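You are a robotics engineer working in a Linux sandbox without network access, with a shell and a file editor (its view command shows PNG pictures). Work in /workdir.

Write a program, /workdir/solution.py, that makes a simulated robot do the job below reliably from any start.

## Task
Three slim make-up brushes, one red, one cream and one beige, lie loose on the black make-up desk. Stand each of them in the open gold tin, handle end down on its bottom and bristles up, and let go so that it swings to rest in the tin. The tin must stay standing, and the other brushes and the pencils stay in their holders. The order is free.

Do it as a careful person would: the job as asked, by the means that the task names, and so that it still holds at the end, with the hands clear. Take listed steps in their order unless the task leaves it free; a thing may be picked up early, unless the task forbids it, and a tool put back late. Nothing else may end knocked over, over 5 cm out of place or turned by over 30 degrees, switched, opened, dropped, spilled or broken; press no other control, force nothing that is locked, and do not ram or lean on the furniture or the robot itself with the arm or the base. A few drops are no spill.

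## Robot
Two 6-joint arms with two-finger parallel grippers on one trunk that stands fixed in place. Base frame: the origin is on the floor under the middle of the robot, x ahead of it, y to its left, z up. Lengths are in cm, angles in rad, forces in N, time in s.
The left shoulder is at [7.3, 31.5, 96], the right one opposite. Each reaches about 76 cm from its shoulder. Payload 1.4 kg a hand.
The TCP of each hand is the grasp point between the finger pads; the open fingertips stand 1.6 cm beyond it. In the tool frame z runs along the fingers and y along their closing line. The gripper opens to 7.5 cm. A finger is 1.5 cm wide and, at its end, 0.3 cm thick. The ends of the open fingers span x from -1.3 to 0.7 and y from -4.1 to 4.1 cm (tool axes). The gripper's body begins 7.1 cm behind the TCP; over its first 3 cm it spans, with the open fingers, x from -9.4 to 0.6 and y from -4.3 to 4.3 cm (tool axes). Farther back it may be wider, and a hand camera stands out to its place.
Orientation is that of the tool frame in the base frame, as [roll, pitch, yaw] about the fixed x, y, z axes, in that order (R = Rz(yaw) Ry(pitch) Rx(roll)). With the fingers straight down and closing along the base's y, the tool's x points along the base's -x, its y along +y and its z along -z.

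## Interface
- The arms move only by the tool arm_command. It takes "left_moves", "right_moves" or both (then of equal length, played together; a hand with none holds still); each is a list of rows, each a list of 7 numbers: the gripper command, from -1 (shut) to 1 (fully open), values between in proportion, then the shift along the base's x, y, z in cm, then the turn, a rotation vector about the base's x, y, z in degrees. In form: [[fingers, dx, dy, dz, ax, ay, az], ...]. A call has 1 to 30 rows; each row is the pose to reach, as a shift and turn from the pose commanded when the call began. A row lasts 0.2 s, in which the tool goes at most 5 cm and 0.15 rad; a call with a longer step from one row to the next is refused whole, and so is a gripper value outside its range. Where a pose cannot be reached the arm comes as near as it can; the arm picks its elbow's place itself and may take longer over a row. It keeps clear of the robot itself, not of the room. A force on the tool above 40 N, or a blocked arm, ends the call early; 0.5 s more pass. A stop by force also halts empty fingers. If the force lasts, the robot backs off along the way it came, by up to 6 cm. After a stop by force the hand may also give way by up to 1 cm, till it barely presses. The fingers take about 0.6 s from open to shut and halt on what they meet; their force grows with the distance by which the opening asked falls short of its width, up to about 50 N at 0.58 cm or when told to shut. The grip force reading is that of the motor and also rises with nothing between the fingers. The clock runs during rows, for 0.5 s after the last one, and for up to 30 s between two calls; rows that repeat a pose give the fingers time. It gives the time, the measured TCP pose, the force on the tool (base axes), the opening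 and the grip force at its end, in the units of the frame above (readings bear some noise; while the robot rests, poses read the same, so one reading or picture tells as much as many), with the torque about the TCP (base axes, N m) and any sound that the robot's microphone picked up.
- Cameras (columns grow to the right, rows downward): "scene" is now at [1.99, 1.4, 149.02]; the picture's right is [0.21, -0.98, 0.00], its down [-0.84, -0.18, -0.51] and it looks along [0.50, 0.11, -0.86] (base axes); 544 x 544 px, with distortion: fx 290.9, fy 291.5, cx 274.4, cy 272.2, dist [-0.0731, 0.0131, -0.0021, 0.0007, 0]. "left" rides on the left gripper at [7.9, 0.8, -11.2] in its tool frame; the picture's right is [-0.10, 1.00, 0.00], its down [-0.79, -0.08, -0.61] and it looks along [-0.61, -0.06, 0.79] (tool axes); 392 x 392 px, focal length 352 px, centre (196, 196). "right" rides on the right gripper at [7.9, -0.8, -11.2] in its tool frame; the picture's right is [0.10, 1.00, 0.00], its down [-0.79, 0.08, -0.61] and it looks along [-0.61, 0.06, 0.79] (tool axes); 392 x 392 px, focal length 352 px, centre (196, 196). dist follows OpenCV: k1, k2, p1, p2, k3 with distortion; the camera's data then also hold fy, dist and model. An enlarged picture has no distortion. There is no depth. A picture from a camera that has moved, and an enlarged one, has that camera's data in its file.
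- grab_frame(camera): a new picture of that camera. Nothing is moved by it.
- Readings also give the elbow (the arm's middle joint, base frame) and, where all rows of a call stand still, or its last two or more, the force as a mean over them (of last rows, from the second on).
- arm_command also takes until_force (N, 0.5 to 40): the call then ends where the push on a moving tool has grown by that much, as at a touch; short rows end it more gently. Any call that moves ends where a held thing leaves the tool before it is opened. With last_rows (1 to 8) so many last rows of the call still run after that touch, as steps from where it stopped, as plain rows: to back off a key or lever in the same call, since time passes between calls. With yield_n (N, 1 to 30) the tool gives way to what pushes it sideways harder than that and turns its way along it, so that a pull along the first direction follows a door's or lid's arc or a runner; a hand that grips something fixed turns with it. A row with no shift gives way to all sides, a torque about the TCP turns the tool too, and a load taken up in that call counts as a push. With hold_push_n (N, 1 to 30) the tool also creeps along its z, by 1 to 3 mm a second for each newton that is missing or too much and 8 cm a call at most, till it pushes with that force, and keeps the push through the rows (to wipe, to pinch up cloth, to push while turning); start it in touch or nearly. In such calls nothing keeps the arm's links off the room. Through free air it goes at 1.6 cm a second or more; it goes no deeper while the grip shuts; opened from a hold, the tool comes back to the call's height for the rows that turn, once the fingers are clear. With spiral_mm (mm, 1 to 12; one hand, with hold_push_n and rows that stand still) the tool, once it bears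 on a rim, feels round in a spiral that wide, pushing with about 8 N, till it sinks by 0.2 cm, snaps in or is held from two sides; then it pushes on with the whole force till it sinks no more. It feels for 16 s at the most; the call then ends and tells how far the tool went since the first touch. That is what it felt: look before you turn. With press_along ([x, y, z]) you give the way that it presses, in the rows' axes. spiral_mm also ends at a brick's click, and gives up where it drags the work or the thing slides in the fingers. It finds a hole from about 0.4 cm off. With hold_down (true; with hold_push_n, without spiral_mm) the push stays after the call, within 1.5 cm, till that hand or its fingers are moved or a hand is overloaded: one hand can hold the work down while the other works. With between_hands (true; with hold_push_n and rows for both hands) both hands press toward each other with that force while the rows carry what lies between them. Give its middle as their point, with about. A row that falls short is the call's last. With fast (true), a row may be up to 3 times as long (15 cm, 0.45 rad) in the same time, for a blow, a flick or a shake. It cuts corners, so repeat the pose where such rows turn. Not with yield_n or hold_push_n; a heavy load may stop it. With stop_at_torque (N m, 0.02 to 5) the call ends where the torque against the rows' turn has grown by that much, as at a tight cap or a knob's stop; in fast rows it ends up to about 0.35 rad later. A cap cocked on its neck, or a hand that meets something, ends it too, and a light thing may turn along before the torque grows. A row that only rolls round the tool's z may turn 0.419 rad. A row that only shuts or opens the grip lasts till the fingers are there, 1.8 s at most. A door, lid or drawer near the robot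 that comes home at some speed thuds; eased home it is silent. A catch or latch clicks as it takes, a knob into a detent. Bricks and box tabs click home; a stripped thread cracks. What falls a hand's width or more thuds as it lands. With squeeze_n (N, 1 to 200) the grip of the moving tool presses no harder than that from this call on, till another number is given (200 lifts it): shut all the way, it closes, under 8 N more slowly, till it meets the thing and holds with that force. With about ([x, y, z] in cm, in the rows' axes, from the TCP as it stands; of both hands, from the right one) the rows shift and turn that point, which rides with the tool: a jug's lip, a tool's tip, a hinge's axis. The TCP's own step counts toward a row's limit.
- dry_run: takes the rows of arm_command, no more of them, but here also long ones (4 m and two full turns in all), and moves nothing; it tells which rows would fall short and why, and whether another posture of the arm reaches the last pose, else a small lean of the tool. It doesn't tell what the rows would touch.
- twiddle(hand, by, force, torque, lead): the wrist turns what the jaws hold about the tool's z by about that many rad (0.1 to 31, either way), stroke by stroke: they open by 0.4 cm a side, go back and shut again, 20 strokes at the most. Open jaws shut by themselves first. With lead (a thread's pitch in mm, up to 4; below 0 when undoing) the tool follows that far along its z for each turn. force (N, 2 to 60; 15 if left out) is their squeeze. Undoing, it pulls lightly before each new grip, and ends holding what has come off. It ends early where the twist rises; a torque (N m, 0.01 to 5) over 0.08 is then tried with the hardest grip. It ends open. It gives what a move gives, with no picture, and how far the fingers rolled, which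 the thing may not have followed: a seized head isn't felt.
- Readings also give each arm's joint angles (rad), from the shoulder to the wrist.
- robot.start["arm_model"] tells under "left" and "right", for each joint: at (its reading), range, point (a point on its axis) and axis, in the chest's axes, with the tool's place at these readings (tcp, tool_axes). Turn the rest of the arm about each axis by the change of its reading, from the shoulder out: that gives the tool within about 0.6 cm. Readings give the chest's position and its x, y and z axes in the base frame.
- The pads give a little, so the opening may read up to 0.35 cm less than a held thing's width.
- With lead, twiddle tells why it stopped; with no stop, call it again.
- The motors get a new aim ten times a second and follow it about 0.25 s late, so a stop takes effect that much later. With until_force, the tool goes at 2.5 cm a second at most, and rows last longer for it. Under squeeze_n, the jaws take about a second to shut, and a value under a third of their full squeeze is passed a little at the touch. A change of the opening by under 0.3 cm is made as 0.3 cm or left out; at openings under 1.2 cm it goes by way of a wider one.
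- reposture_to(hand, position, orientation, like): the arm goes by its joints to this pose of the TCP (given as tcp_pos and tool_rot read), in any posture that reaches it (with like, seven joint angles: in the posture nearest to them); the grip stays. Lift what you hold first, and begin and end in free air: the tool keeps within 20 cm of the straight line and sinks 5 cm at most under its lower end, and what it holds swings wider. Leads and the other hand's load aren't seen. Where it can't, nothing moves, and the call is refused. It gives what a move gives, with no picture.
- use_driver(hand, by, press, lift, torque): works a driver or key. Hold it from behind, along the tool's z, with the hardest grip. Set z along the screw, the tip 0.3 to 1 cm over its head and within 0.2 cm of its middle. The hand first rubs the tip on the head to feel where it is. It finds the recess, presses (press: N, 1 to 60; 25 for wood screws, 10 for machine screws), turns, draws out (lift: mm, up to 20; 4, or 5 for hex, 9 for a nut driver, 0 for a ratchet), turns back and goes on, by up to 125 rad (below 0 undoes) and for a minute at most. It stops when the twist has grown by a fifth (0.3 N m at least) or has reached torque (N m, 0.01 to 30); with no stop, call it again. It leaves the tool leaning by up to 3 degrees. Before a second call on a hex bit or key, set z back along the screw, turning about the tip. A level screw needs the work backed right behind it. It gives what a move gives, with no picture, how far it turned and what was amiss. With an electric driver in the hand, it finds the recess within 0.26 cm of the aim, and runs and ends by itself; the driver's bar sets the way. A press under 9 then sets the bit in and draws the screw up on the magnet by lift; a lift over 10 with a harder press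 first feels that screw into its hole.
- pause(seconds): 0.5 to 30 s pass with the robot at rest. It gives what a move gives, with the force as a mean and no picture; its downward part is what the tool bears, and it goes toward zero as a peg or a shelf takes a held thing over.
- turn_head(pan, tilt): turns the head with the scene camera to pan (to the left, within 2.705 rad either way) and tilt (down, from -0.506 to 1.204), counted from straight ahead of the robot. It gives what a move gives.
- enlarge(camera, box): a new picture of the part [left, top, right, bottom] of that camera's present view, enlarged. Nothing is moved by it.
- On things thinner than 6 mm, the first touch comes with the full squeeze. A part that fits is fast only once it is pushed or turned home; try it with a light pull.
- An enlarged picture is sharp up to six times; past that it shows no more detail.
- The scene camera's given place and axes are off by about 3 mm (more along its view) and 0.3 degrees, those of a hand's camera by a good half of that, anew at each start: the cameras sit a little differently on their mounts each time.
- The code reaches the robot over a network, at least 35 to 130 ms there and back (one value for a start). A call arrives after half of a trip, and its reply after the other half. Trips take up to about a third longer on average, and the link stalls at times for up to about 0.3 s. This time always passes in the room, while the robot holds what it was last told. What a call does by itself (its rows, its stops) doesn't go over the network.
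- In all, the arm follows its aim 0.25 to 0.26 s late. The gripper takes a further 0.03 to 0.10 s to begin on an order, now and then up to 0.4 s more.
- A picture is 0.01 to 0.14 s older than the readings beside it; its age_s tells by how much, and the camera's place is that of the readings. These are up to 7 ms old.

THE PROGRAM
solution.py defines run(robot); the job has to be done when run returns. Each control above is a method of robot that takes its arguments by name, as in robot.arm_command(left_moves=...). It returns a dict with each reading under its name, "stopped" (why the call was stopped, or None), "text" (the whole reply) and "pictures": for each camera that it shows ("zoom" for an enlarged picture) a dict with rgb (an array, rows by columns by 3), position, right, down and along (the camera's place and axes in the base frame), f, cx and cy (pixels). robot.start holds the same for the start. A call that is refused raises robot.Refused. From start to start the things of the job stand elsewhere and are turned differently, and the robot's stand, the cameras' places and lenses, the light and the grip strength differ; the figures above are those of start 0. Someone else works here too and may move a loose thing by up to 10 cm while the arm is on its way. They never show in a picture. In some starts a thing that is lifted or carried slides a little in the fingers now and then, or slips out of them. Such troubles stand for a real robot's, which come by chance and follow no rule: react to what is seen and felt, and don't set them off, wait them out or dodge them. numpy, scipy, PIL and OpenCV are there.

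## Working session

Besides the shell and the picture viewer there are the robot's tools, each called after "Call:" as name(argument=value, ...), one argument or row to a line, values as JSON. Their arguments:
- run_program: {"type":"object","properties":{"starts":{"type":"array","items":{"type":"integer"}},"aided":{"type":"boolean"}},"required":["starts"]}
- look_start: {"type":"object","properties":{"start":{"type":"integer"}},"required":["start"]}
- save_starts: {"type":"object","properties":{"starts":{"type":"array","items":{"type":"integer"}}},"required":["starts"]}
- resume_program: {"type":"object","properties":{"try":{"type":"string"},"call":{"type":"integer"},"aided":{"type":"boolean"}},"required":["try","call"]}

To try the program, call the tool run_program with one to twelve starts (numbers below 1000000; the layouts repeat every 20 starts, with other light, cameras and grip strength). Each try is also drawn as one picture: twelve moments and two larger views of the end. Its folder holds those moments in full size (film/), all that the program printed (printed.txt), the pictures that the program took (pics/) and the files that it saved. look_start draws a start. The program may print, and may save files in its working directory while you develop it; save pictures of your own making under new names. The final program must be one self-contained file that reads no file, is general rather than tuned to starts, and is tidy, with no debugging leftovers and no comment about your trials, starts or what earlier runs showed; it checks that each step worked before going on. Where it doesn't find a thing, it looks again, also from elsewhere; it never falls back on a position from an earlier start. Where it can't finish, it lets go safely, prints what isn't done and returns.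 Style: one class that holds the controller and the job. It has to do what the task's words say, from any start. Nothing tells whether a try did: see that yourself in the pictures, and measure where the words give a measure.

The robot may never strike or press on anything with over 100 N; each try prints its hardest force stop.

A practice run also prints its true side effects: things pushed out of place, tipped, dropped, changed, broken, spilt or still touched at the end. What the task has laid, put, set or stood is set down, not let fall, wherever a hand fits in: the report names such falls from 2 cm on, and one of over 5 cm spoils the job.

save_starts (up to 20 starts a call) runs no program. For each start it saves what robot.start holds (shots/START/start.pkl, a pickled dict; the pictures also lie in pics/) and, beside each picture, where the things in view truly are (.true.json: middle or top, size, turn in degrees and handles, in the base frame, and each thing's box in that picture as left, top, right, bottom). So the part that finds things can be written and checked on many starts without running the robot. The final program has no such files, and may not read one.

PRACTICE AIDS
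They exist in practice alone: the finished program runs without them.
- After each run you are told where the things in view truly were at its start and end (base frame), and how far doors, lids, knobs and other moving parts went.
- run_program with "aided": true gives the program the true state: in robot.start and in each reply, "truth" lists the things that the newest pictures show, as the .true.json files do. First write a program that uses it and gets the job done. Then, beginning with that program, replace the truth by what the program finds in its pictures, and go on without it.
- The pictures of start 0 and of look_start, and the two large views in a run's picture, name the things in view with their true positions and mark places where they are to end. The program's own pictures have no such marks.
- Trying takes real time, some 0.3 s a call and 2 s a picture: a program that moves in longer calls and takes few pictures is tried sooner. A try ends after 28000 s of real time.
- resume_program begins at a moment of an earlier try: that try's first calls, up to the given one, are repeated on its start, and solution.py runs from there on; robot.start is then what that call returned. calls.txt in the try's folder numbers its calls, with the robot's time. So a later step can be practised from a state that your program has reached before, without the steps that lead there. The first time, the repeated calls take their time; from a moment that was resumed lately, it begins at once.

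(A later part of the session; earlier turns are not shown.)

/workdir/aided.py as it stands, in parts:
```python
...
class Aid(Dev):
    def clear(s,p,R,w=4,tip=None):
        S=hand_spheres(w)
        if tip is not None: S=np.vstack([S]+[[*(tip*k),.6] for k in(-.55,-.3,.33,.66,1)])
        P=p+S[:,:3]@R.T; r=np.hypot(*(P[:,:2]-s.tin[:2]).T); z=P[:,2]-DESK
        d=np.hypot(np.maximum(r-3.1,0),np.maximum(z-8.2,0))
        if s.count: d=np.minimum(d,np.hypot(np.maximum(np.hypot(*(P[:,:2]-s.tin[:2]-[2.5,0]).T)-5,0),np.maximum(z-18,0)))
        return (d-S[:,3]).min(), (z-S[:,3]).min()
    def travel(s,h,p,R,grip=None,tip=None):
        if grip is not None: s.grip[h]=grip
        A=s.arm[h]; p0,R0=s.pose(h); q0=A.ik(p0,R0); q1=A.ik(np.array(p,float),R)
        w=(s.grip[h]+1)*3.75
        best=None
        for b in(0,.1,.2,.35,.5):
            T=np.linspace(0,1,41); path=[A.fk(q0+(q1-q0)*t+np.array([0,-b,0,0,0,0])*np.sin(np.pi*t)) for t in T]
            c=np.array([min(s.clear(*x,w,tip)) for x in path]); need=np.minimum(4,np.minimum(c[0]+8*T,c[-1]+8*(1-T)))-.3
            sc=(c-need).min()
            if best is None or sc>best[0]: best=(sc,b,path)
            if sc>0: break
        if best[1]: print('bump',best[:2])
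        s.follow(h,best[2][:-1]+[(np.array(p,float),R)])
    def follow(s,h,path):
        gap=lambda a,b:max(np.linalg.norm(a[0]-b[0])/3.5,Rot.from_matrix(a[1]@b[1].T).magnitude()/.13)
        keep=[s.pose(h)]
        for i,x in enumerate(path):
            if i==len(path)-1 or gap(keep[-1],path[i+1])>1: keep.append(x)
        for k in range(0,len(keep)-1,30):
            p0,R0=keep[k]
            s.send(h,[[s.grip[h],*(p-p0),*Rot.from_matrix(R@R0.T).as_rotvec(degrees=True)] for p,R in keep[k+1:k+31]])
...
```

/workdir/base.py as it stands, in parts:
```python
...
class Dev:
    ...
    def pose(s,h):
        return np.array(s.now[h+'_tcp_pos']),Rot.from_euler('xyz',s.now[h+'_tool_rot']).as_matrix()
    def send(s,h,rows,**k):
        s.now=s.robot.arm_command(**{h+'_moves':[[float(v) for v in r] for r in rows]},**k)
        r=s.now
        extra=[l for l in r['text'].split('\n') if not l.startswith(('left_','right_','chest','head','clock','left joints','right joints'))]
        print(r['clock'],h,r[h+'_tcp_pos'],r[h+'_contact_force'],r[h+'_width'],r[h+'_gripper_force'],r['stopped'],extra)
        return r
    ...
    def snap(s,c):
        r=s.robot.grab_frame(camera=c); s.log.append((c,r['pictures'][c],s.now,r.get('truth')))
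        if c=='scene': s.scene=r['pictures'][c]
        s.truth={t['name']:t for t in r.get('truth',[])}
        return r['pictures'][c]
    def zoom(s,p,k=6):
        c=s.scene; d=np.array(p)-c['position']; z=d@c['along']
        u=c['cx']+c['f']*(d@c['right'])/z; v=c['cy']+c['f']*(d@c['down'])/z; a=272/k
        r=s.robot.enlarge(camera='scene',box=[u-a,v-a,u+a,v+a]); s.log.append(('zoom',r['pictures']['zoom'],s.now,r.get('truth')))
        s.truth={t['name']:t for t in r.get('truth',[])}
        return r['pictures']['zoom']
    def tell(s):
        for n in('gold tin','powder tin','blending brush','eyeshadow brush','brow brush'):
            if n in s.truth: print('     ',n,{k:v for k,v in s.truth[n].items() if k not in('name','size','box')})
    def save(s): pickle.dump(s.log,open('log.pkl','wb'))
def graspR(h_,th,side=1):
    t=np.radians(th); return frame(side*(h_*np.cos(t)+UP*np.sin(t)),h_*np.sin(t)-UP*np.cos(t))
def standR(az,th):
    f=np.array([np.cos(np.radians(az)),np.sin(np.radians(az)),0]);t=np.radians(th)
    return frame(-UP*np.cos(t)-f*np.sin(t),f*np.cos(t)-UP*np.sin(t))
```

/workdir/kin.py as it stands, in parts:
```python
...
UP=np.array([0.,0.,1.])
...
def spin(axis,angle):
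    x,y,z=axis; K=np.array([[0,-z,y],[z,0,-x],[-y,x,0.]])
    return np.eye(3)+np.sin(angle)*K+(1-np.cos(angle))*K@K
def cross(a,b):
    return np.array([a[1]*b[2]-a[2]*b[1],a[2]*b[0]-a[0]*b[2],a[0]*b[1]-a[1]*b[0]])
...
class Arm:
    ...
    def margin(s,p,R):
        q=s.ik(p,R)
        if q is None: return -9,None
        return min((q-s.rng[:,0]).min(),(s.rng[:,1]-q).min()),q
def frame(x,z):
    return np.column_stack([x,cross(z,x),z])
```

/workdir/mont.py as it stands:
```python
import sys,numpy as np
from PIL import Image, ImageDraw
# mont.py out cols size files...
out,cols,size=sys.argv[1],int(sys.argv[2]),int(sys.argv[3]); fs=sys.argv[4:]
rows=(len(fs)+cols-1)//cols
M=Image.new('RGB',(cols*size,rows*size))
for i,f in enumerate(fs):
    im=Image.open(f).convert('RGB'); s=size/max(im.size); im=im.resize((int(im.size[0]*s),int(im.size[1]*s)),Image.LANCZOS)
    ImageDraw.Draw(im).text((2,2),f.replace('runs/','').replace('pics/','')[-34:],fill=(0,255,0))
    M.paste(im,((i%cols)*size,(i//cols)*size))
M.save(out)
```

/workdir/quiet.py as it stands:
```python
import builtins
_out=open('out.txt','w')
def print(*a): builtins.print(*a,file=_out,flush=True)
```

Call:
run_program(
  starts=[0,5],
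  aided=true,
)

```text
start 0: the program ran to its end; ended at 120 s after 118 calls; force stops 0; side effects: none; picture: runs/005_start0/film.png
truly, at the start (base frame, cm): blending brush middle [51.1, 24.2, 74.5], turned 0.0 degrees; gold tin top [66.0, 13.8, 74.4], turned 48.0 degrees; brow brush middle [52.0, 4.0, 74.5], turned 0.0 degrees; eyeshadow brush middle [44.6, 13.4, 74.5], turned 0.0 degrees; blush brush middle [49.3, 63.2, 82.7], turned -1.0 degrees; foundation cap middle [44.9, -14.1, 83.0], turned 8.0 degrees; eyeshadow palette lid middle [38.1, 71.3, 75.4], turned to -0.0 degrees (shut 0.0, open 125.0); eyeshadow palette middle [38.1, 71.3, 74.5], turned 20.0 degrees; perfume cap middle [41.2, -19.2, 78.6], turned 20.0 degrees; foundation bottle middle [44.9, -14.1, 78.3], turned 8.0 degrees; brush holder middle [50.9, 60.6, 78.2], turned 8.0 degrees; contour brush middle [55.6, 58.5, 82.2], turned 2.0 degrees; fan brush middle [55.1, 64.2, 83.4], turned -2.0 degrees; perfume bottle middle [41.2, -19.2, 75.9], turned 20.0 degrees; body balm jar lid middle [56.3, 45.4, 80.5], turned 0.0 degrees; face mist bottle middle [45.4, -25.6, 79.9], turned -8.0 degrees
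truly, at the end (base frame, cm): blending brush middle [58.5, 24.1, 74.5], turned 7.0 degrees; gold tin top [66.1, 13.8, 74.4], turned 48.0 degrees; brow brush middle [46.1, 19.2, 74.5], turned -1.0 degrees; eyeshadow brush middle [67.9, 12.9, 81.9], turned 53.0 degrees; string light button middle [6.1, 47.2, 109.2], slid to -0.0 (shut 0.0, open 0.3); face mist pump middle [45.4, -25.6, 87.3], slid to -0.0 (shut 0.0, open 0.5); perfume cap middle [41.2, -19.2, 78.6], turned 20.0 degrees; face mist bottle middle [45.4, -25.6, 79.9], turned -8.0 degrees; foundation cap middle [44.9, -14.1, 83.0], turned 8.0 degrees; perfume bottle middle [41.2, -19.2, 75.9], turned 20.0 degrees; blush brush middle [49.3, 63.2, 82.7], turned -1.0 degrees; powder compact lid middle [44.1, -34.2, 75.4], turned to -0.0 degrees (shut 0.0, open 125.0); powder compact middle [44.1, -34.2, 74.5], turned 10.0 degrees; foundation bottle middle [44.9, -14.1, 78.3], turned 8.0 degrees; kabuki brush middle [51.2, -21.7, 77.5], turned 0.0 degrees; blotting paper pack middle [48.4, -30.4, 74.2], turned 28.0 degrees
truly, parts that move: eyeshadow palette lid turns from 0 (shut) to 125 (open) degrees: -0 at the start, -0 to -0 on the way, -0 at the end; powder compact lid turns from 0 (shut) to 125 (open) degrees: -0 at the start, -0 to -0 on the way, -0 at the end; string light button slides from 0 (shut) to 3 (open) mm: -0 at the start, -0 to -0 on the way, -0 at the end; face mist pump slides from 0 (shut) to 5 (open) mm: -0 at the start, -0 to -0 on the way, -0 at the end; bulb mirror button slides from 0 (shut) to 3 (open) mm: -0 at the start, -0 to -0 on the way, -0 at the end; far tower top drawer slides from 0 (shut) to 270 (open) mm: 0 at the start, 0 to 0 on the way, 0 at the end

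start 5: the program crashed; ended at 22 s after 22 calls; force stops 0; side effects: none; picture: runs/005_start5/film.png
truly, at the start (base frame, cm): blending brush middle [46.1, 24.2, 74.5], turned 0.0 degrees; gold tin top [53.6, 18.6, 74.4], turned 33.0 degrees; brow brush middle [47.0, 4.0, 74.5], turned 0.0 degrees; eyeshadow brush middle [39.6, 13.4, 74.5], turned 0.0 degrees; foundation cap middle [39.9, -14.1, 83.0], turned 8.0 degrees; foundation bottle middle [39.9, -14.1, 78.3], turned 8.0 degrees; perfume cap middle [36.2, -19.2, 78.6], turned 20.0 degrees; perfume bottle middle [36.2, -19.2, 75.9], turned 20.0 degrees; face mist bottle middle [40.4, -25.6, 79.9], turned -8.0 degrees; kabuki brush middle [46.2, -21.7, 77.5], turned 0.0 degrees; lash glue box middle [51.8, -15.5, 75.0], turned 5.0 degrees; string light button middle [1.1, 47.2, 109.2], slid to -0.0 (shut 0.0, open 0.3); body balm jar lid middle [51.3, 45.4, 80.5], turned 0.0 degrees; powder tin middle [53.6, 18.6, 78.1], turned 33.0 degrees; blotting paper pack middle [43.4, -30.4, 74.2], turned 28.0 degrees; powder compact lid middle [39.1, -34.2, 75.4], turned to -0.0 degrees (shut 0.0, open 125.0)
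truly, at the end (base frame, cm): blending brush middle [46.7, 25.4, 74.5], turned -4.0 degrees; brow brush middle [47.0, 4.0, 74.5], turned 0.0 degrees; eyeshadow brush middle [39.6, 13.4, 74.5], turned 0.0 degrees; powder tin middle [53.6, 18.6, 78.1], turned 33.0 degrees; face mist pump middle [40.4, -25.6, 87.3], slid to -0.0 (shut 0.0, open 0.5); powder brush middle [61.0, -0.7, 82.7], turned 2.0 degrees; cheek brush middle [64.4, -1.0, 81.2], turned 0.0 degrees; perfume cap middle [36.2, -19.2, 78.6], turned 20.0 degrees; face mist bottle middle [40.4, -25.6, 79.9], turned -8.0 degrees; stipple brush middle [69.3, -0.8, 81.4], turned -1.0 degrees; foundation cap middle [39.9, -14.1, 83.0], turned 8.0 degrees; bulb mirror middle [78.4, 28.6, 97.0], turned -85.0 degrees; perfume bottle middle [36.2, -19.2, 75.9], turned 20.0 degrees; powder compact lid middle [39.1, -34.2, 75.4], turned to -0.0 degrees (shut 0.0, open 125.0); brow pen middle [61.5, -6.1, 81.8], turned -4.0 degrees; powder compact middle [39.1, -34.2, 74.5], turned 10.0 degrees
truly, parts that move: string light button slides from 0 (shut) to 3 (open) mm: -0 at the start, -0 to -0 on the way, -0 at the end; powder compact lid turns from 0 (shut) to 125 (open) degrees: -0 at the start, -0 to -0 on the way, -0 at the end; face mist pump slides from 0 (shut) to 5 (open) mm: -0 at the start, -0 to -0 on the way, -0 at the end; far tower top drawer slides from 0 (shut) to 270 (open) mm: 0 at the start, 0 to 0 on the way, 0 at the end; bulb mirror button slides from 0 (shut) to 3 (open) mm: -0 at the start, -0 to -0 on the way, -0 at the end
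Traceback (most recent call last):
  File "solution.py", line 184, in run
    s.tin=np.array(s.truth['gold tin']['top']); foot=s.tin+side*[1.1,-1.1,0][k]-f*.5
                   ~~~~~~~^^^^^^^^^^^^
KeyError: 'gold tin'
```

```bash
cd /workdir; for d in $(ls -d runs/* | tail -2); do echo $d; grep -v "gold tin\|'tilt': 90\|None \[\]" $d/out.txt | cut -c1-250; done
```

```text
runs/005_start0
PICK blending brush [ 8.    0.33  7.31 11.5  22.    0.  ]
bump (np.float64(0.2999999999999998), 0.2)
      powder tin {'centre': [66.0, 13.8, 78.1], 'yaw': 48.0, 'tilt': 0, 'foot_top_z': [74.0, 82.2]}
ERR [-10.97   8.13 -18.26]
23.2 left [70.01, 7.02, 101.52] [-7.0, 2.6, -0.6] 0.0 38.8 None ['left hand out of reach, approached as far as the arm can: row 3 (row 3: the arm is stretched; short by 2.0 cm and 0.0 rad)']
24.5 left [69.98, 7.06, 102.38] [-12.1, 4.7, -2.2] 0.0 39.2 stopped in row 2 (left hand): the arm was blocked; the commanded pose is now the measured one ['left hand out of reach, approached as far as the arm can: row 1 (row 1: the arm is stretched; 
26.0 left [69.45, 7.31, 96.15] [-5.1, 1.9, -3.2] 0.0 38.4 stopped in row 2 (left hand): the arm was blocked; the commanded pose is now the measured one ['stops so far: 2', 'stopped in row 2 (left hand): the arm was blocked; the commanded pose is now 
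27.0 left [69.78, 7.23, 96.64] [5.6, -1.5, 1.8] 0.0 38.7 None ['stops so far: 2']
      powder tin {'centre': [66.0, 13.8, 78.1], 'yaw': 48.0, 'tilt': 0, 'foot_top_z': [74.0, 82.2]}
28.1 left [69.55, 7.3, 95.53] [9.9, -2.9, 1.4] 2.6 0.1 None ['stops so far: 2']
29.5 left [63.0, 9.98, 99.58] [11.2, -3.9, 2.7] 2.6 0.0 None ['stops so far: 2']
34.4 left [25.46, 50.28, 101.93] [3.4, 0.7, 1.7] 2.6 0.0 None ['stops so far: 2']
PICK eyeshadow brush [ 8.    0.32 14.34 11.5  17.    0.  ]
38.8 left [44.15, 13.62, 83.1] [-8.4, 6.2, 1.5] 4.0 0.1 None ['stops so far: 2']
39.8 left [44.82, 10.42, 78.56] [-4.0, 2.3, 2.1] 4.0 0.1 None ['stops so far: 2']
40.6 left [44.78, 10.54, 77.35] [0.6, 0.2, 0.7] 4.0 0.0 None ['stops so far: 2']
41.6 left [44.74, 10.56, 76.9] [-1.0, 1.2, 1.6] 4.0 0.1 None ['stops so far: 2']
42.6 left [44.61, 10.68, 76.08] [-7.3, 5.3, 1.7] 4.0 0.1 None ['stops so far: 2']
43.6 left [44.66, 10.59, 75.61] [-2.2, 2.4, 1.7] 4.0 0.0 None ['stops so far: 2']
44.6 left [44.69, 10.62, 75.55] [-4.0, 2.9, 3.0] 4.0 0.1 None ['stops so far: 2']
45.6 left [45.31, 10.49, 75.45] [-3.2, 2.8, 2.7] 0.87 49.3 None ['stops so far: 2']
46.8 left [43.95, 13.73, 82.35] [5.2, -4.2, -1.8] 0.87 50.1 None ['stops so far: 2']
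bump (np.float64(-0.49999999999999983), 0.5)
52.3 left [66.53, 11.59, 98.77] [0.7, -0.4, 2.4] 0.87 50.0 None ['stops so far: 2']
53.2 left [66.58, 11.35, 95.19] [-7.0, 1.5, 0.1] 0.87 50.0 None ['stops so far: 2']
      powder tin {'centre': [66.0, 13.8, 78.1], 'yaw': 48.0, 'tilt': 0, 'foot_top_z': [74.0, 82.2]}
      eyeshadow brush {'centre': [68.0, 11.6, 91.2], 'yaw': 74.0, 'tilt': 11, 'foot_top_z': [82.6, 99.8]}
ERR [ 0.67 -0.09 -0.87]
54.1 left [65.38, 11.77, 91.7] [6.5, -2.1, -0.2] 0.87 49.6 None ['stops so far: 2']
55.7 left [65.19, 11.87, 89.84] [3.6, 0.2, 1.1] 0.87 49.2 None ['stops so far: 2']
56.7 left [65.13, 11.9, 89.09] [0.7, -0.1, 1.7] 0.87 49.6 None ['stops so far: 2']
57.7 left [65.21, 11.96, 88.61] [1.1, 0.1, 1.8] 0.87 49.6 None ['stops so far: 2']
58.7 left [65.23, 11.98, 87.92] [-4.3, 0.5, 2.6] 0.87 50.6 None ['stops so far: 2']
59.6 left [65.29, 11.97, 87.34] [-3.6, 0.4, 2.6] 0.87 50.6 None ['stops so far: 2']
60.6 left [65.29, 11.95, 86.79] [1.2, -0.4, 2.9] 0.87 49.9 None ['stops so far: 2']
61.6 left [65.48, 11.92, 86.77] [0.2, 0.2, 3.3] 0.87 50.0 None ['stops so far: 2']
      powder tin {'centre': [66.1, 13.8, 78.1], 'yaw': 48.0, 'tilt': 0, 'foot_top_z': [74.0, 82.2]}
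      eyeshadow brush {'centre': [67.0, 11.9, 83.0], 'yaw': 75.0, 'tilt': 8, 'foot_top_z': [74.3, 91.6]}
62.8 left [65.45, 11.91, 86.72] [-0.2, -1.0, 2.0] 2.65 0.1 None ['stops so far: 2']
64.1 left [58.78, 14.88, 88.68] [4.9, -2.5, -2.3] 2.65 0.0 None ['stops so far: 2']
68.8 left [25.15, 49.92, 101.38] [-1.7, -3.4, -3.8] 2.65 0.1 None ['stops so far: 2']
      eyeshadow brush {'centre': [67.9, 12.9, 81.9], 'yaw': 53.0, 'tilt': 31, 'foot_top_z': [74.1, 89.7]}
relocate (-85.0, -9, np.float64(11.31934826872266), 11.5, 22, 0)
PICK brow brush [  8.     0.3    7.85   8.   -10.     0.  ]
73.6 left [52.08, 8.26, 83.37] [-5.8, 2.4, 0.2] 4.06 0.1 None ['stops so far: 2']
74.7 left [52.38, 4.89, 78.53] [-10.2, 5.7, 0.4] 4.06 0.1 None ['stops so far: 2']
75.4 left [51.55, 5.07, 76.23] [9.3, -4.8, -1.2] 4.06 0.0 None ['stops so far: 2']
76.5 left [51.46, 5.15, 76.08] [-1.6, 1.1, 1.1] 4.05 0.1 None ['stops so far: 2']
77.7 left [51.49, 5.12, 76.12] [-7.0, 5.3, 0.4] 0.87 49.8 None ['stops so far: 2']
79.0 left [51.81, 7.82, 82.68] [-1.4, 1.0, 0.6] 0.87 49.9 None ['stops so far: 2']
80.8 left [46.55, 21.79, 81.35] [7.7, -3.5, -1.0] 0.87 50.0 None ['stops so far: 2']
81.8 left [46.31, 21.73, 78.48] [-5.1, 1.1, 1.4] 0.87 49.8 None ['stops so far: 2']
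82.8 left [46.34, 21.7, 77.93] [-0.4, 0.2, 2.5] 0.87 50.5 None ['stops so far: 2']
83.7 left [46.35, 21.69, 77.29] [1.2, 0.4, 1.0] 0.87 49.8 None ['stops so far: 2']
84.7 left [46.39, 21.72, 76.75] [-0.5, -0.1, 1.4] 0.87 49.8 None ['stops so far: 2']
85.7 left [46.3, 21.67, 76.27] [1.1, 1.0, 4.0] 0.87 49.8 None ['stops so far: 2']
86.7 left [46.37, 21.73, 76.17] [-2.5, -0.4, 6.9] 0.87 50.0 None ['stops so far: 2']
87.7 left [46.47, 21.64, 75.89] [-1.5, 0.1, 4.0] 3.76 0.0 None ['stops so far: 2']
88.8 left [45.54, 21.89, 82.5] [4.3, -0.7, -1.6] 3.76 0.0 None ['stops so far: 2']
92.2 left [25.86, 49.79, 101.2] [5.0, 3.4, 1.7] 3.76 0.1 None ['stops so far: 2']
      eyeshadow brush {'centre': [67.9, 12.9, 81.9], 'yaw': 53.0, 'tilt': 31, 'foot_top_z': [74.1, 89.7]}
PICK brow brush [ 8.    0.37 12.49 11.5  22.    0.  ]
96.1 left [45.68, 19.13, 83.03] [-6.2, 3.9, 0.8] 4.06 0.1 None ['stops so far: 2']
97.2 left [46.27, 16.12, 78.59] [-6.6, 5.5, 2.3] 4.06 0.0 None ['stops so far: 2']
98.0 left [46.11, 16.1, 77.28] [-1.1, 1.1, 1.6] 4.06 0.1 None ['stops so far: 2']
99.0 left [46.28, 15.99, 77.11] [0.7, 0.6, 1.9] 4.06 0.0 None ['stops so far: 2']
100.0 left [46.25, 15.99, 77.1] [-0.1, 0.2, 1.5] 0.0 33.1 None ['stops so far: 2']
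101.2 left [45.65, 18.98, 82.43] [-0.7, 0.0, -1.0] 0.0 32.8 None ['stops so far: 2']
bump (np.float64(-0.49999999999999983), 0.5)
106.7 left [65.99, 13.95, 98.19] [-6.9, 1.4, -0.4] 0.0 32.8 None ['stops so far: 2']
107.5 left [66.45, 13.85, 96.45] [2.3, -1.0, 3.4] 0.0 33.5 None ['stops so far: 2']
      powder tin {'centre': [66.1, 13.8, 78.1], 'yaw': 48.0, 'tilt': 0, 'foot_top_z': [74.0, 82.2]}
      eyeshadow brush {'centre': [67.9, 12.9, 81.9], 'yaw': 53.0, 'tilt': 31, 'foot_top_z': [74.1, 89.7]}
ERR [-22.24   6.48 -18.45]
108.9 left [72.11, 12.44, 100.64] [-11.9, 2.6, -1.8] 0.0 33.2 None ['left hand out of reach, approached as far as the arm can: row 3 (row 3: the arm is stretched; short by 3.2 cm and 0.0 rad)', 'stops so far: 2']
110.2 left [72.16, 12.45, 102.24] [-12.5, 3.4, -3.6] 0.0 33.0 stopped in row 2 (left hand): the arm was blocked; the commanded pose is now the measured one ['left hand out of reach, approached as far as the arm can: row 1 (row 1: the arm is stretched
111.4 left [72.04, 12.5, 98.65] [-1.5, 0.8, -1.6] 0.0 33.4 None ['stops so far: 3']
112.4 left [72.28, 12.45, 98.61] [12.1, -2.4, 1.6] 0.0 32.7 None ['stops so far: 3']
      powder tin {'centre': [66.1, 13.8, 78.1], 'yaw': 48.0, 'tilt': 0, 'foot_top_z': [74.0, 82.2]}
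      eyeshadow brush {'centre': [67.9, 12.9, 81.9], 'yaw': 53.0, 'tilt': 31, 'foot_top_z': [74.1, 89.7]}
113.6 left [72.13, 12.59, 98.46] [-4.7, 1.4, -1.5] 2.6 0.0 None ['stops so far: 3']
115.0 left [65.73, 15.25, 102.42] [10.9, -2.4, 3.5] 2.6 0.0 None ['stops so far: 3']
119.7 left [25.35, 50.18, 102.21] [3.7, 2.3, -0.2] 2.6 0.0 None ['stops so far: 3']
      eyeshadow brush {'centre': [67.9, 12.9, 81.9], 'yaw': 53.0, 'tilt': 31, 'foot_top_z': [74.1, 89.7]}
runs/005_start5
PICK blending brush [  4.61   0.79   1.4   11.5   22.   -12.  ]
16.5 left [45.73, 24.64, 82.36] [-0.7, -0.9, -1.1] 0.0 38.6 stopped in row 3 (left hand): the held thing left the tool; the commanded pose is now the measured one ['stopped in row 3 (left hand): the held thing left the tool; the commanded pose is now
bump (np.float64(0.2999999999999998), 0.35)
      powder tin {'centre': [53.6, 18.6, 78.1], 'yaw': 33.0, 'tilt': 0, 'foot_top_z': [74.0, 82.2]}
```

```bash
cd /workdir; for d in $(ls -d runs/* | tail -2); do echo $d; grep -A9 "PICK blending" $d/out.txt | cut -c1-150; done; python3 mont.py my/m.png 4 300 $(ls runs/005_start0/pics/*left.png | sed -n 2,5p) $(ls runs/005_start5/pics/*left.png | sed -n 2,5p)
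```

```text
runs/005_start0
PICK blending brush [ 8.    0.33  7.31 11.5  22.    0.  ]
8.6 left [50.88, 24.72, 83.03] [-10.8, 5.4, 0.5] 4.0 0.1 None []
9.6 left [51.05, 21.8, 78.5] [-8.0, 3.8, 2.2] 4.0 0.1 None []
10.4 left [51.24, 21.88, 77.32] [-0.4, -0.1, 0.3] 4.0 0.0 None []
11.5 left [51.27, 21.79, 76.84] [-4.9, 2.8, 1.4] 4.0 0.1 None []
12.4 left [51.35, 21.78, 76.27] [-1.5, 0.7, 1.4] 4.0 0.1 None []
13.5 left [51.29, 21.87, 75.75] [0.4, -0.2, 1.8] 4.0 0.1 None []
14.5 left [51.34, 21.79, 75.7] [0.1, -0.2, 3.3] 4.0 0.1 None []
15.5 left [51.7, 21.6, 75.59] [-1.1, 0.6, 2.7] 0.0 38.5 None []
16.8 left [50.56, 25.01, 81.88] [8.9, -5.5, -2.0] 0.0 38.8 None []
runs/005_start5
PICK blending brush [  4.61   0.79   1.4   11.5   22.   -12.  ]
9.1 left [46.28, 24.95, 82.92] [-2.5, 1.3, 1.4] 4.0 0.1 None []
10.1 left [45.59, 22.0, 78.33] [-3.7, 2.9, 2.7] 4.0 0.0 None []
10.9 left [45.98, 21.82, 77.06] [-3.1, 1.3, 1.8] 4.0 0.0 None []
12.0 left [46.07, 21.69, 76.54] [-1.7, 1.3, 0.7] 4.0 0.1 None []
13.0 left [46.09, 21.68, 76.19] [-1.0, 0.5, 3.0] 4.0 0.5 None []
14.0 left [46.1, 21.71, 76.16] [-1.9, 1.1, 4.3] 4.01 0.0 None []
15.2 left [46.02, 21.71, 75.9] [-2.7, 0.8, 3.6] 0.83 51.0 None []
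16.5 left [45.73, 24.64, 82.36] [-0.7, -0.9, -1.1] 0.0 38.6 stopped in row 3 (left hand): the held thing left the tool; the commanded pose is now the 
bump (np.float64(0.2999999999999998), 0.35)
```

View /workdir/my/m.png

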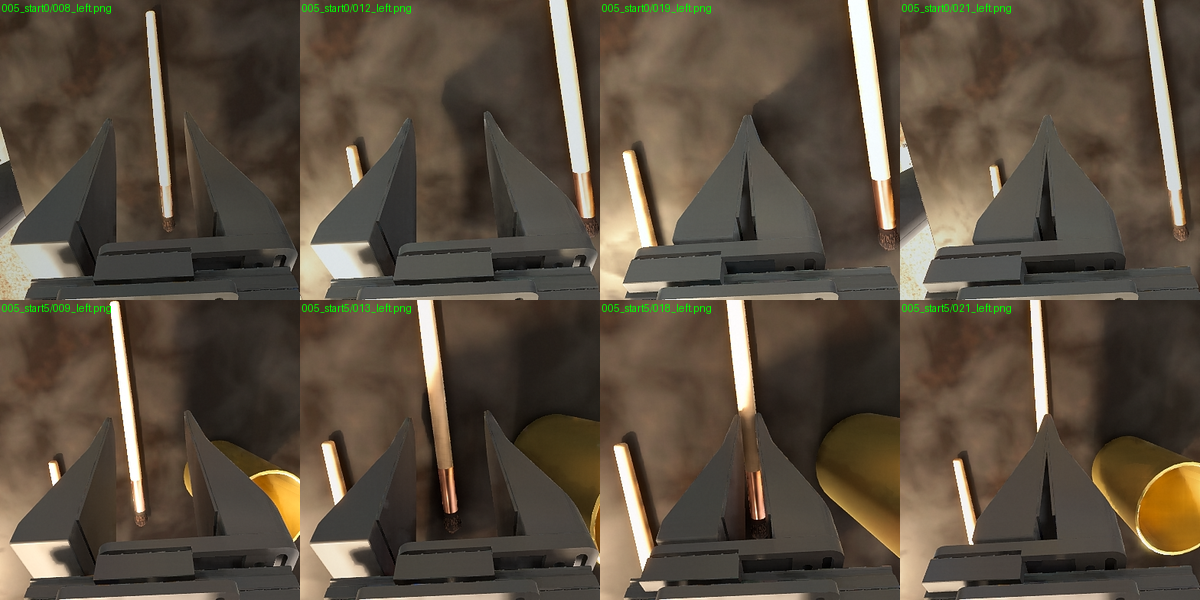

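```bash
cd /workdir; python3 - <<'E'
s=open('aided.py').read()
a=s.index("    def follow(s,h,path)"); 
s=s[:a]+'''    def follow(s,h,path,step=3.5):
        gap=lambda a,b:max(np.linalg.norm(a[0]-b[0])/step,Rot.from_matrix(a[1]@b[1].T).magnitude()/.13)
        keep=[s.aim[h]]
        for i,x in enumerate(path):
            if i==len(path)-1 or gap(keep[-1],path[i+1])>1: keep.append(x)
        for k in range(0,len(keep)-1,30):
            p0,R0=keep[k]
            r=s.send(h,[[s.grip[h],*(p-p0),*Rot.from_matrix(R@R0.T).as_rotvec(degrees=True)] for p,R in keep[k+1:k+31]])
            s.aim[h]=s.pose(h) if r['stopped'] or 'out of reach' in r['text'] else keep[k+1:k+31][-1]
            print('        lag',s.pose(h)[0]-s.aim[h][0],Rot.from_matrix(s.pose(h)[1]@s.aim[h][1].T).as_rotvec(degrees=True))
            if r['stopped']: raise Lost()
    def go(s,h,p,R=None,grip=None,step=3.5):
        if grip is not None: s.grip[h]=grip
        p0,R0=s.aim[h]; w=Rot.from_matrix((R0 if R is None else R)@R0.T).as_rotvec()
        s.follow(h,[(p0+(np.array(p)-p0)*t,Rot.from_rotvec(w*t).as_matrix()@R0) for t in np.linspace(0,1,41)[1:]],step)
    def shift(s,h,d,grip=None,step=3.5): s.go(h,s.aim[h][0]+d,grip=grip,step=step)
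    def touch(s,h):
        Z=[s.pose(h)[0][2]]
        for i in range(10):
            s.shift(h,[0,0,-.6],step=.35); Z.append(s.pose(h)[0][2])
            if i and Z[-3]-Z[-1]<.4 and Z[-2]-Z[-1]<.2: break
    def brush(s,n):
        t=s.T[n]; a=np.radians(t['yaw']); hd=np.array([-np.sin(a),np.cos(a),0]); hd*=np.sign(hd[1])
        return np.array(t['centre'])+hd*t['size'][2]/2,hd
    def upd(s,*tag):
        s.T.update(s.truth); s.log[-1]+=tag
        if 'gold tin' in s.truth: s.tin=np.array(s.truth['gold tin']['top'])
        elif 'powder tin' in s.truth: s.tin=np.array(s.truth['powder tin']['centre'])-UP*3.7
    def grasps(s,end,hd,alongs,ths):
        out=[]
        for al in alongs:
            for th in ths:
                for roll in(-5,0,5):
                    R=spin(hd,np.radians(roll))@graspR(hd,th); p=end-hd*al-R@PINCH; hov=p+UP*7+hd*3
                    m=min(s.arm['left'].margin(x,R)[0] for x in(p,hov)); c=min(s.clear(x,R)[0] for x in (p,hov,(p+hov)/2))
                    out.append((min(m,.3)*10+min(c,2.5)*2-abs(roll)*.1,m,c,al,th,roll,p,R,hov))
        return max(out,key=lambda x:x[0])
    def pick(s,n,g):
        sc,m,c,al,th,roll,p,R,hov=g; print('PICK',n,np.array(g[:6])); e0=s.brush(n)[0]
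        s.travel('left',hov,R,grip=.07); s.snap('left'); s.upd('hover',n)
        s.go('left',p+UP*2.5,R); s.snap('left'); s.upd('low',n)
        if np.linalg.norm(s.brush(n)[0]-e0)>1: print('MOVED',e0,s.brush(n)); raise Lost()
        s.go('left',p+UP*.6,R,step=1); s.touch('left')
        s.shift('left',[0,0,0],grip=-1); s.snap('left'); s.upd('grasp',n)
        if s.now['left_width']<.3: print('EMPTY'); raise Lost()
        p1,R1=s.pose('left'); end,hd=s.brush(n)
        s.go('left',hov,R)
        return R1.T@(end-p1),R1.T@hd
    def one(s,n):
        end,hd=s.brush(n); g=s.grasps(end,hd,[12.5,11.5],[22,17])
        if g[1]<.1 or g[2]<1.5:
            print('relocate',g[:6])
            g=s.grasps(end,hd,[8,6,10,4],[0,-10,10,-20]); tip,ax=s.pick(n,g)
            R=graspR(np.array([0,1.,0]),g[4]); p=np.array([s.x0,33,74.5])-R@tip
            s.travel('left',p+UP*5,R,tip=tip); s.go('left',p+UP*.6,R); s.touch('left'); s.shift('left',[0,0,0],grip=0); s.shift('left',[0,0,8])
            return
        tip,ax=s.pick(n,g); th=np.degrees(np.arctan2(ax[2],ax[0]))
        d=s.tin-s.arm['left'].pt[0]; az=np.degrees(np.arctan2(d[1],d[0]))-10
        f=np.array([np.cos(np.radians(az)),np.sin(np.radians(az)),0]); side=cross(UP,f)
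        R=standR(az,th+8); dn=R@ax
        s.travel('left',s.tin+UP*12-R@tip,R,tip=tip); s.zoom(s.tin+UP*9,5); s.upd('over',n,tip,ax)
        s.go('left',s.tin+UP*9.5-R@tip,R); s.snap('left'); s.upd('held',n,tip,ax); s.zoom(s.tin+UP*9,5); s.tell(); s.upd('over',n,tip,ax)
        foot=s.tin+side*[0,1.5,-1.5][s.count]-f*.5
        p1,R1=s.pose('left'); t=s.T[n]; print('ERR',np.array(t['centre'])-(p1+R1@(tip-ax*t['size'][2]/2)))
        p1,R1=s.aim['left']; err=np.array(t['centre'])-(p1+R1@(tip-ax*t['size'][2]/2))
        s.go('left',s.tin+UP*6.5-R@tip-err,R); s.zoom(s.tin+UP*9,5); s.upd('in',n,tip,ax)
        s.go('left',foot-dn*5-R@tip-err,R,step=1)
        s.go('left',foot-dn*1-R@tip-err,R,step=.7); s.touch('left'); s.snap('left'); s.upd('down',n,tip,ax); s.zoom(s.tin+UP*9,5); s.upd('downz',n,tip,ax); print('DOWN'); s.tell()
        s.shift('left',[0,0,0],grip=-.3); s.shift('left',-f*7+UP*5,step=2); s.snap('left'); s.upd('back',n); s.count+=1
class Lost(Exception): pass
PINCH=np.array([-.4,0,1.05])
PARK=frame(np.array([-1.,0,0]),-UP)
def run(robot):
    s=Aid(robot); s.count=0; s.T={}; s.aim={h:s.pose(h) for h in s.arm}
    s.go('right',[24,-28,100]); s.go('left',[25,50,101])
    s.now=robot.turn_head(pan=0.3,tilt=0.95); s.snap('scene'); s.upd()
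    s.x0=s.T['eyeshadow brush']['centre'][0]
    try:
      for k in range(9):
        s.zoom([50,16,74],2.4); s.upd('survey'); print('SURVEY'); s.tell(); s.zoom(s.tin+UP*9,5); s.upd('tin')
        left=[n for n in ['eyeshadow brush','blending brush','brow brush'] if s.T[n]['tilt']>70]; s.count=3-len(left)
        if not left: break
        s.zoom(s.T[left[0]]['centre']); s.upd('close',left[0])
        try: s.one(left[0])
        except Lost: print('LOST'); s.shift('left',[-1,1,5],grip=0)
        s.travel('left',[25,50,101],PARK)
    finally: s.save()
'''
s=s.replace("p0,R0=s.pose(h); q0=A.ik","p0,R0=s.aim[h]; q0=A.ik")
open('aided.py','w').write(s)
E
cat quiet.py kin.py base.py aided.py > solution.py
```

```text
(no output)
```

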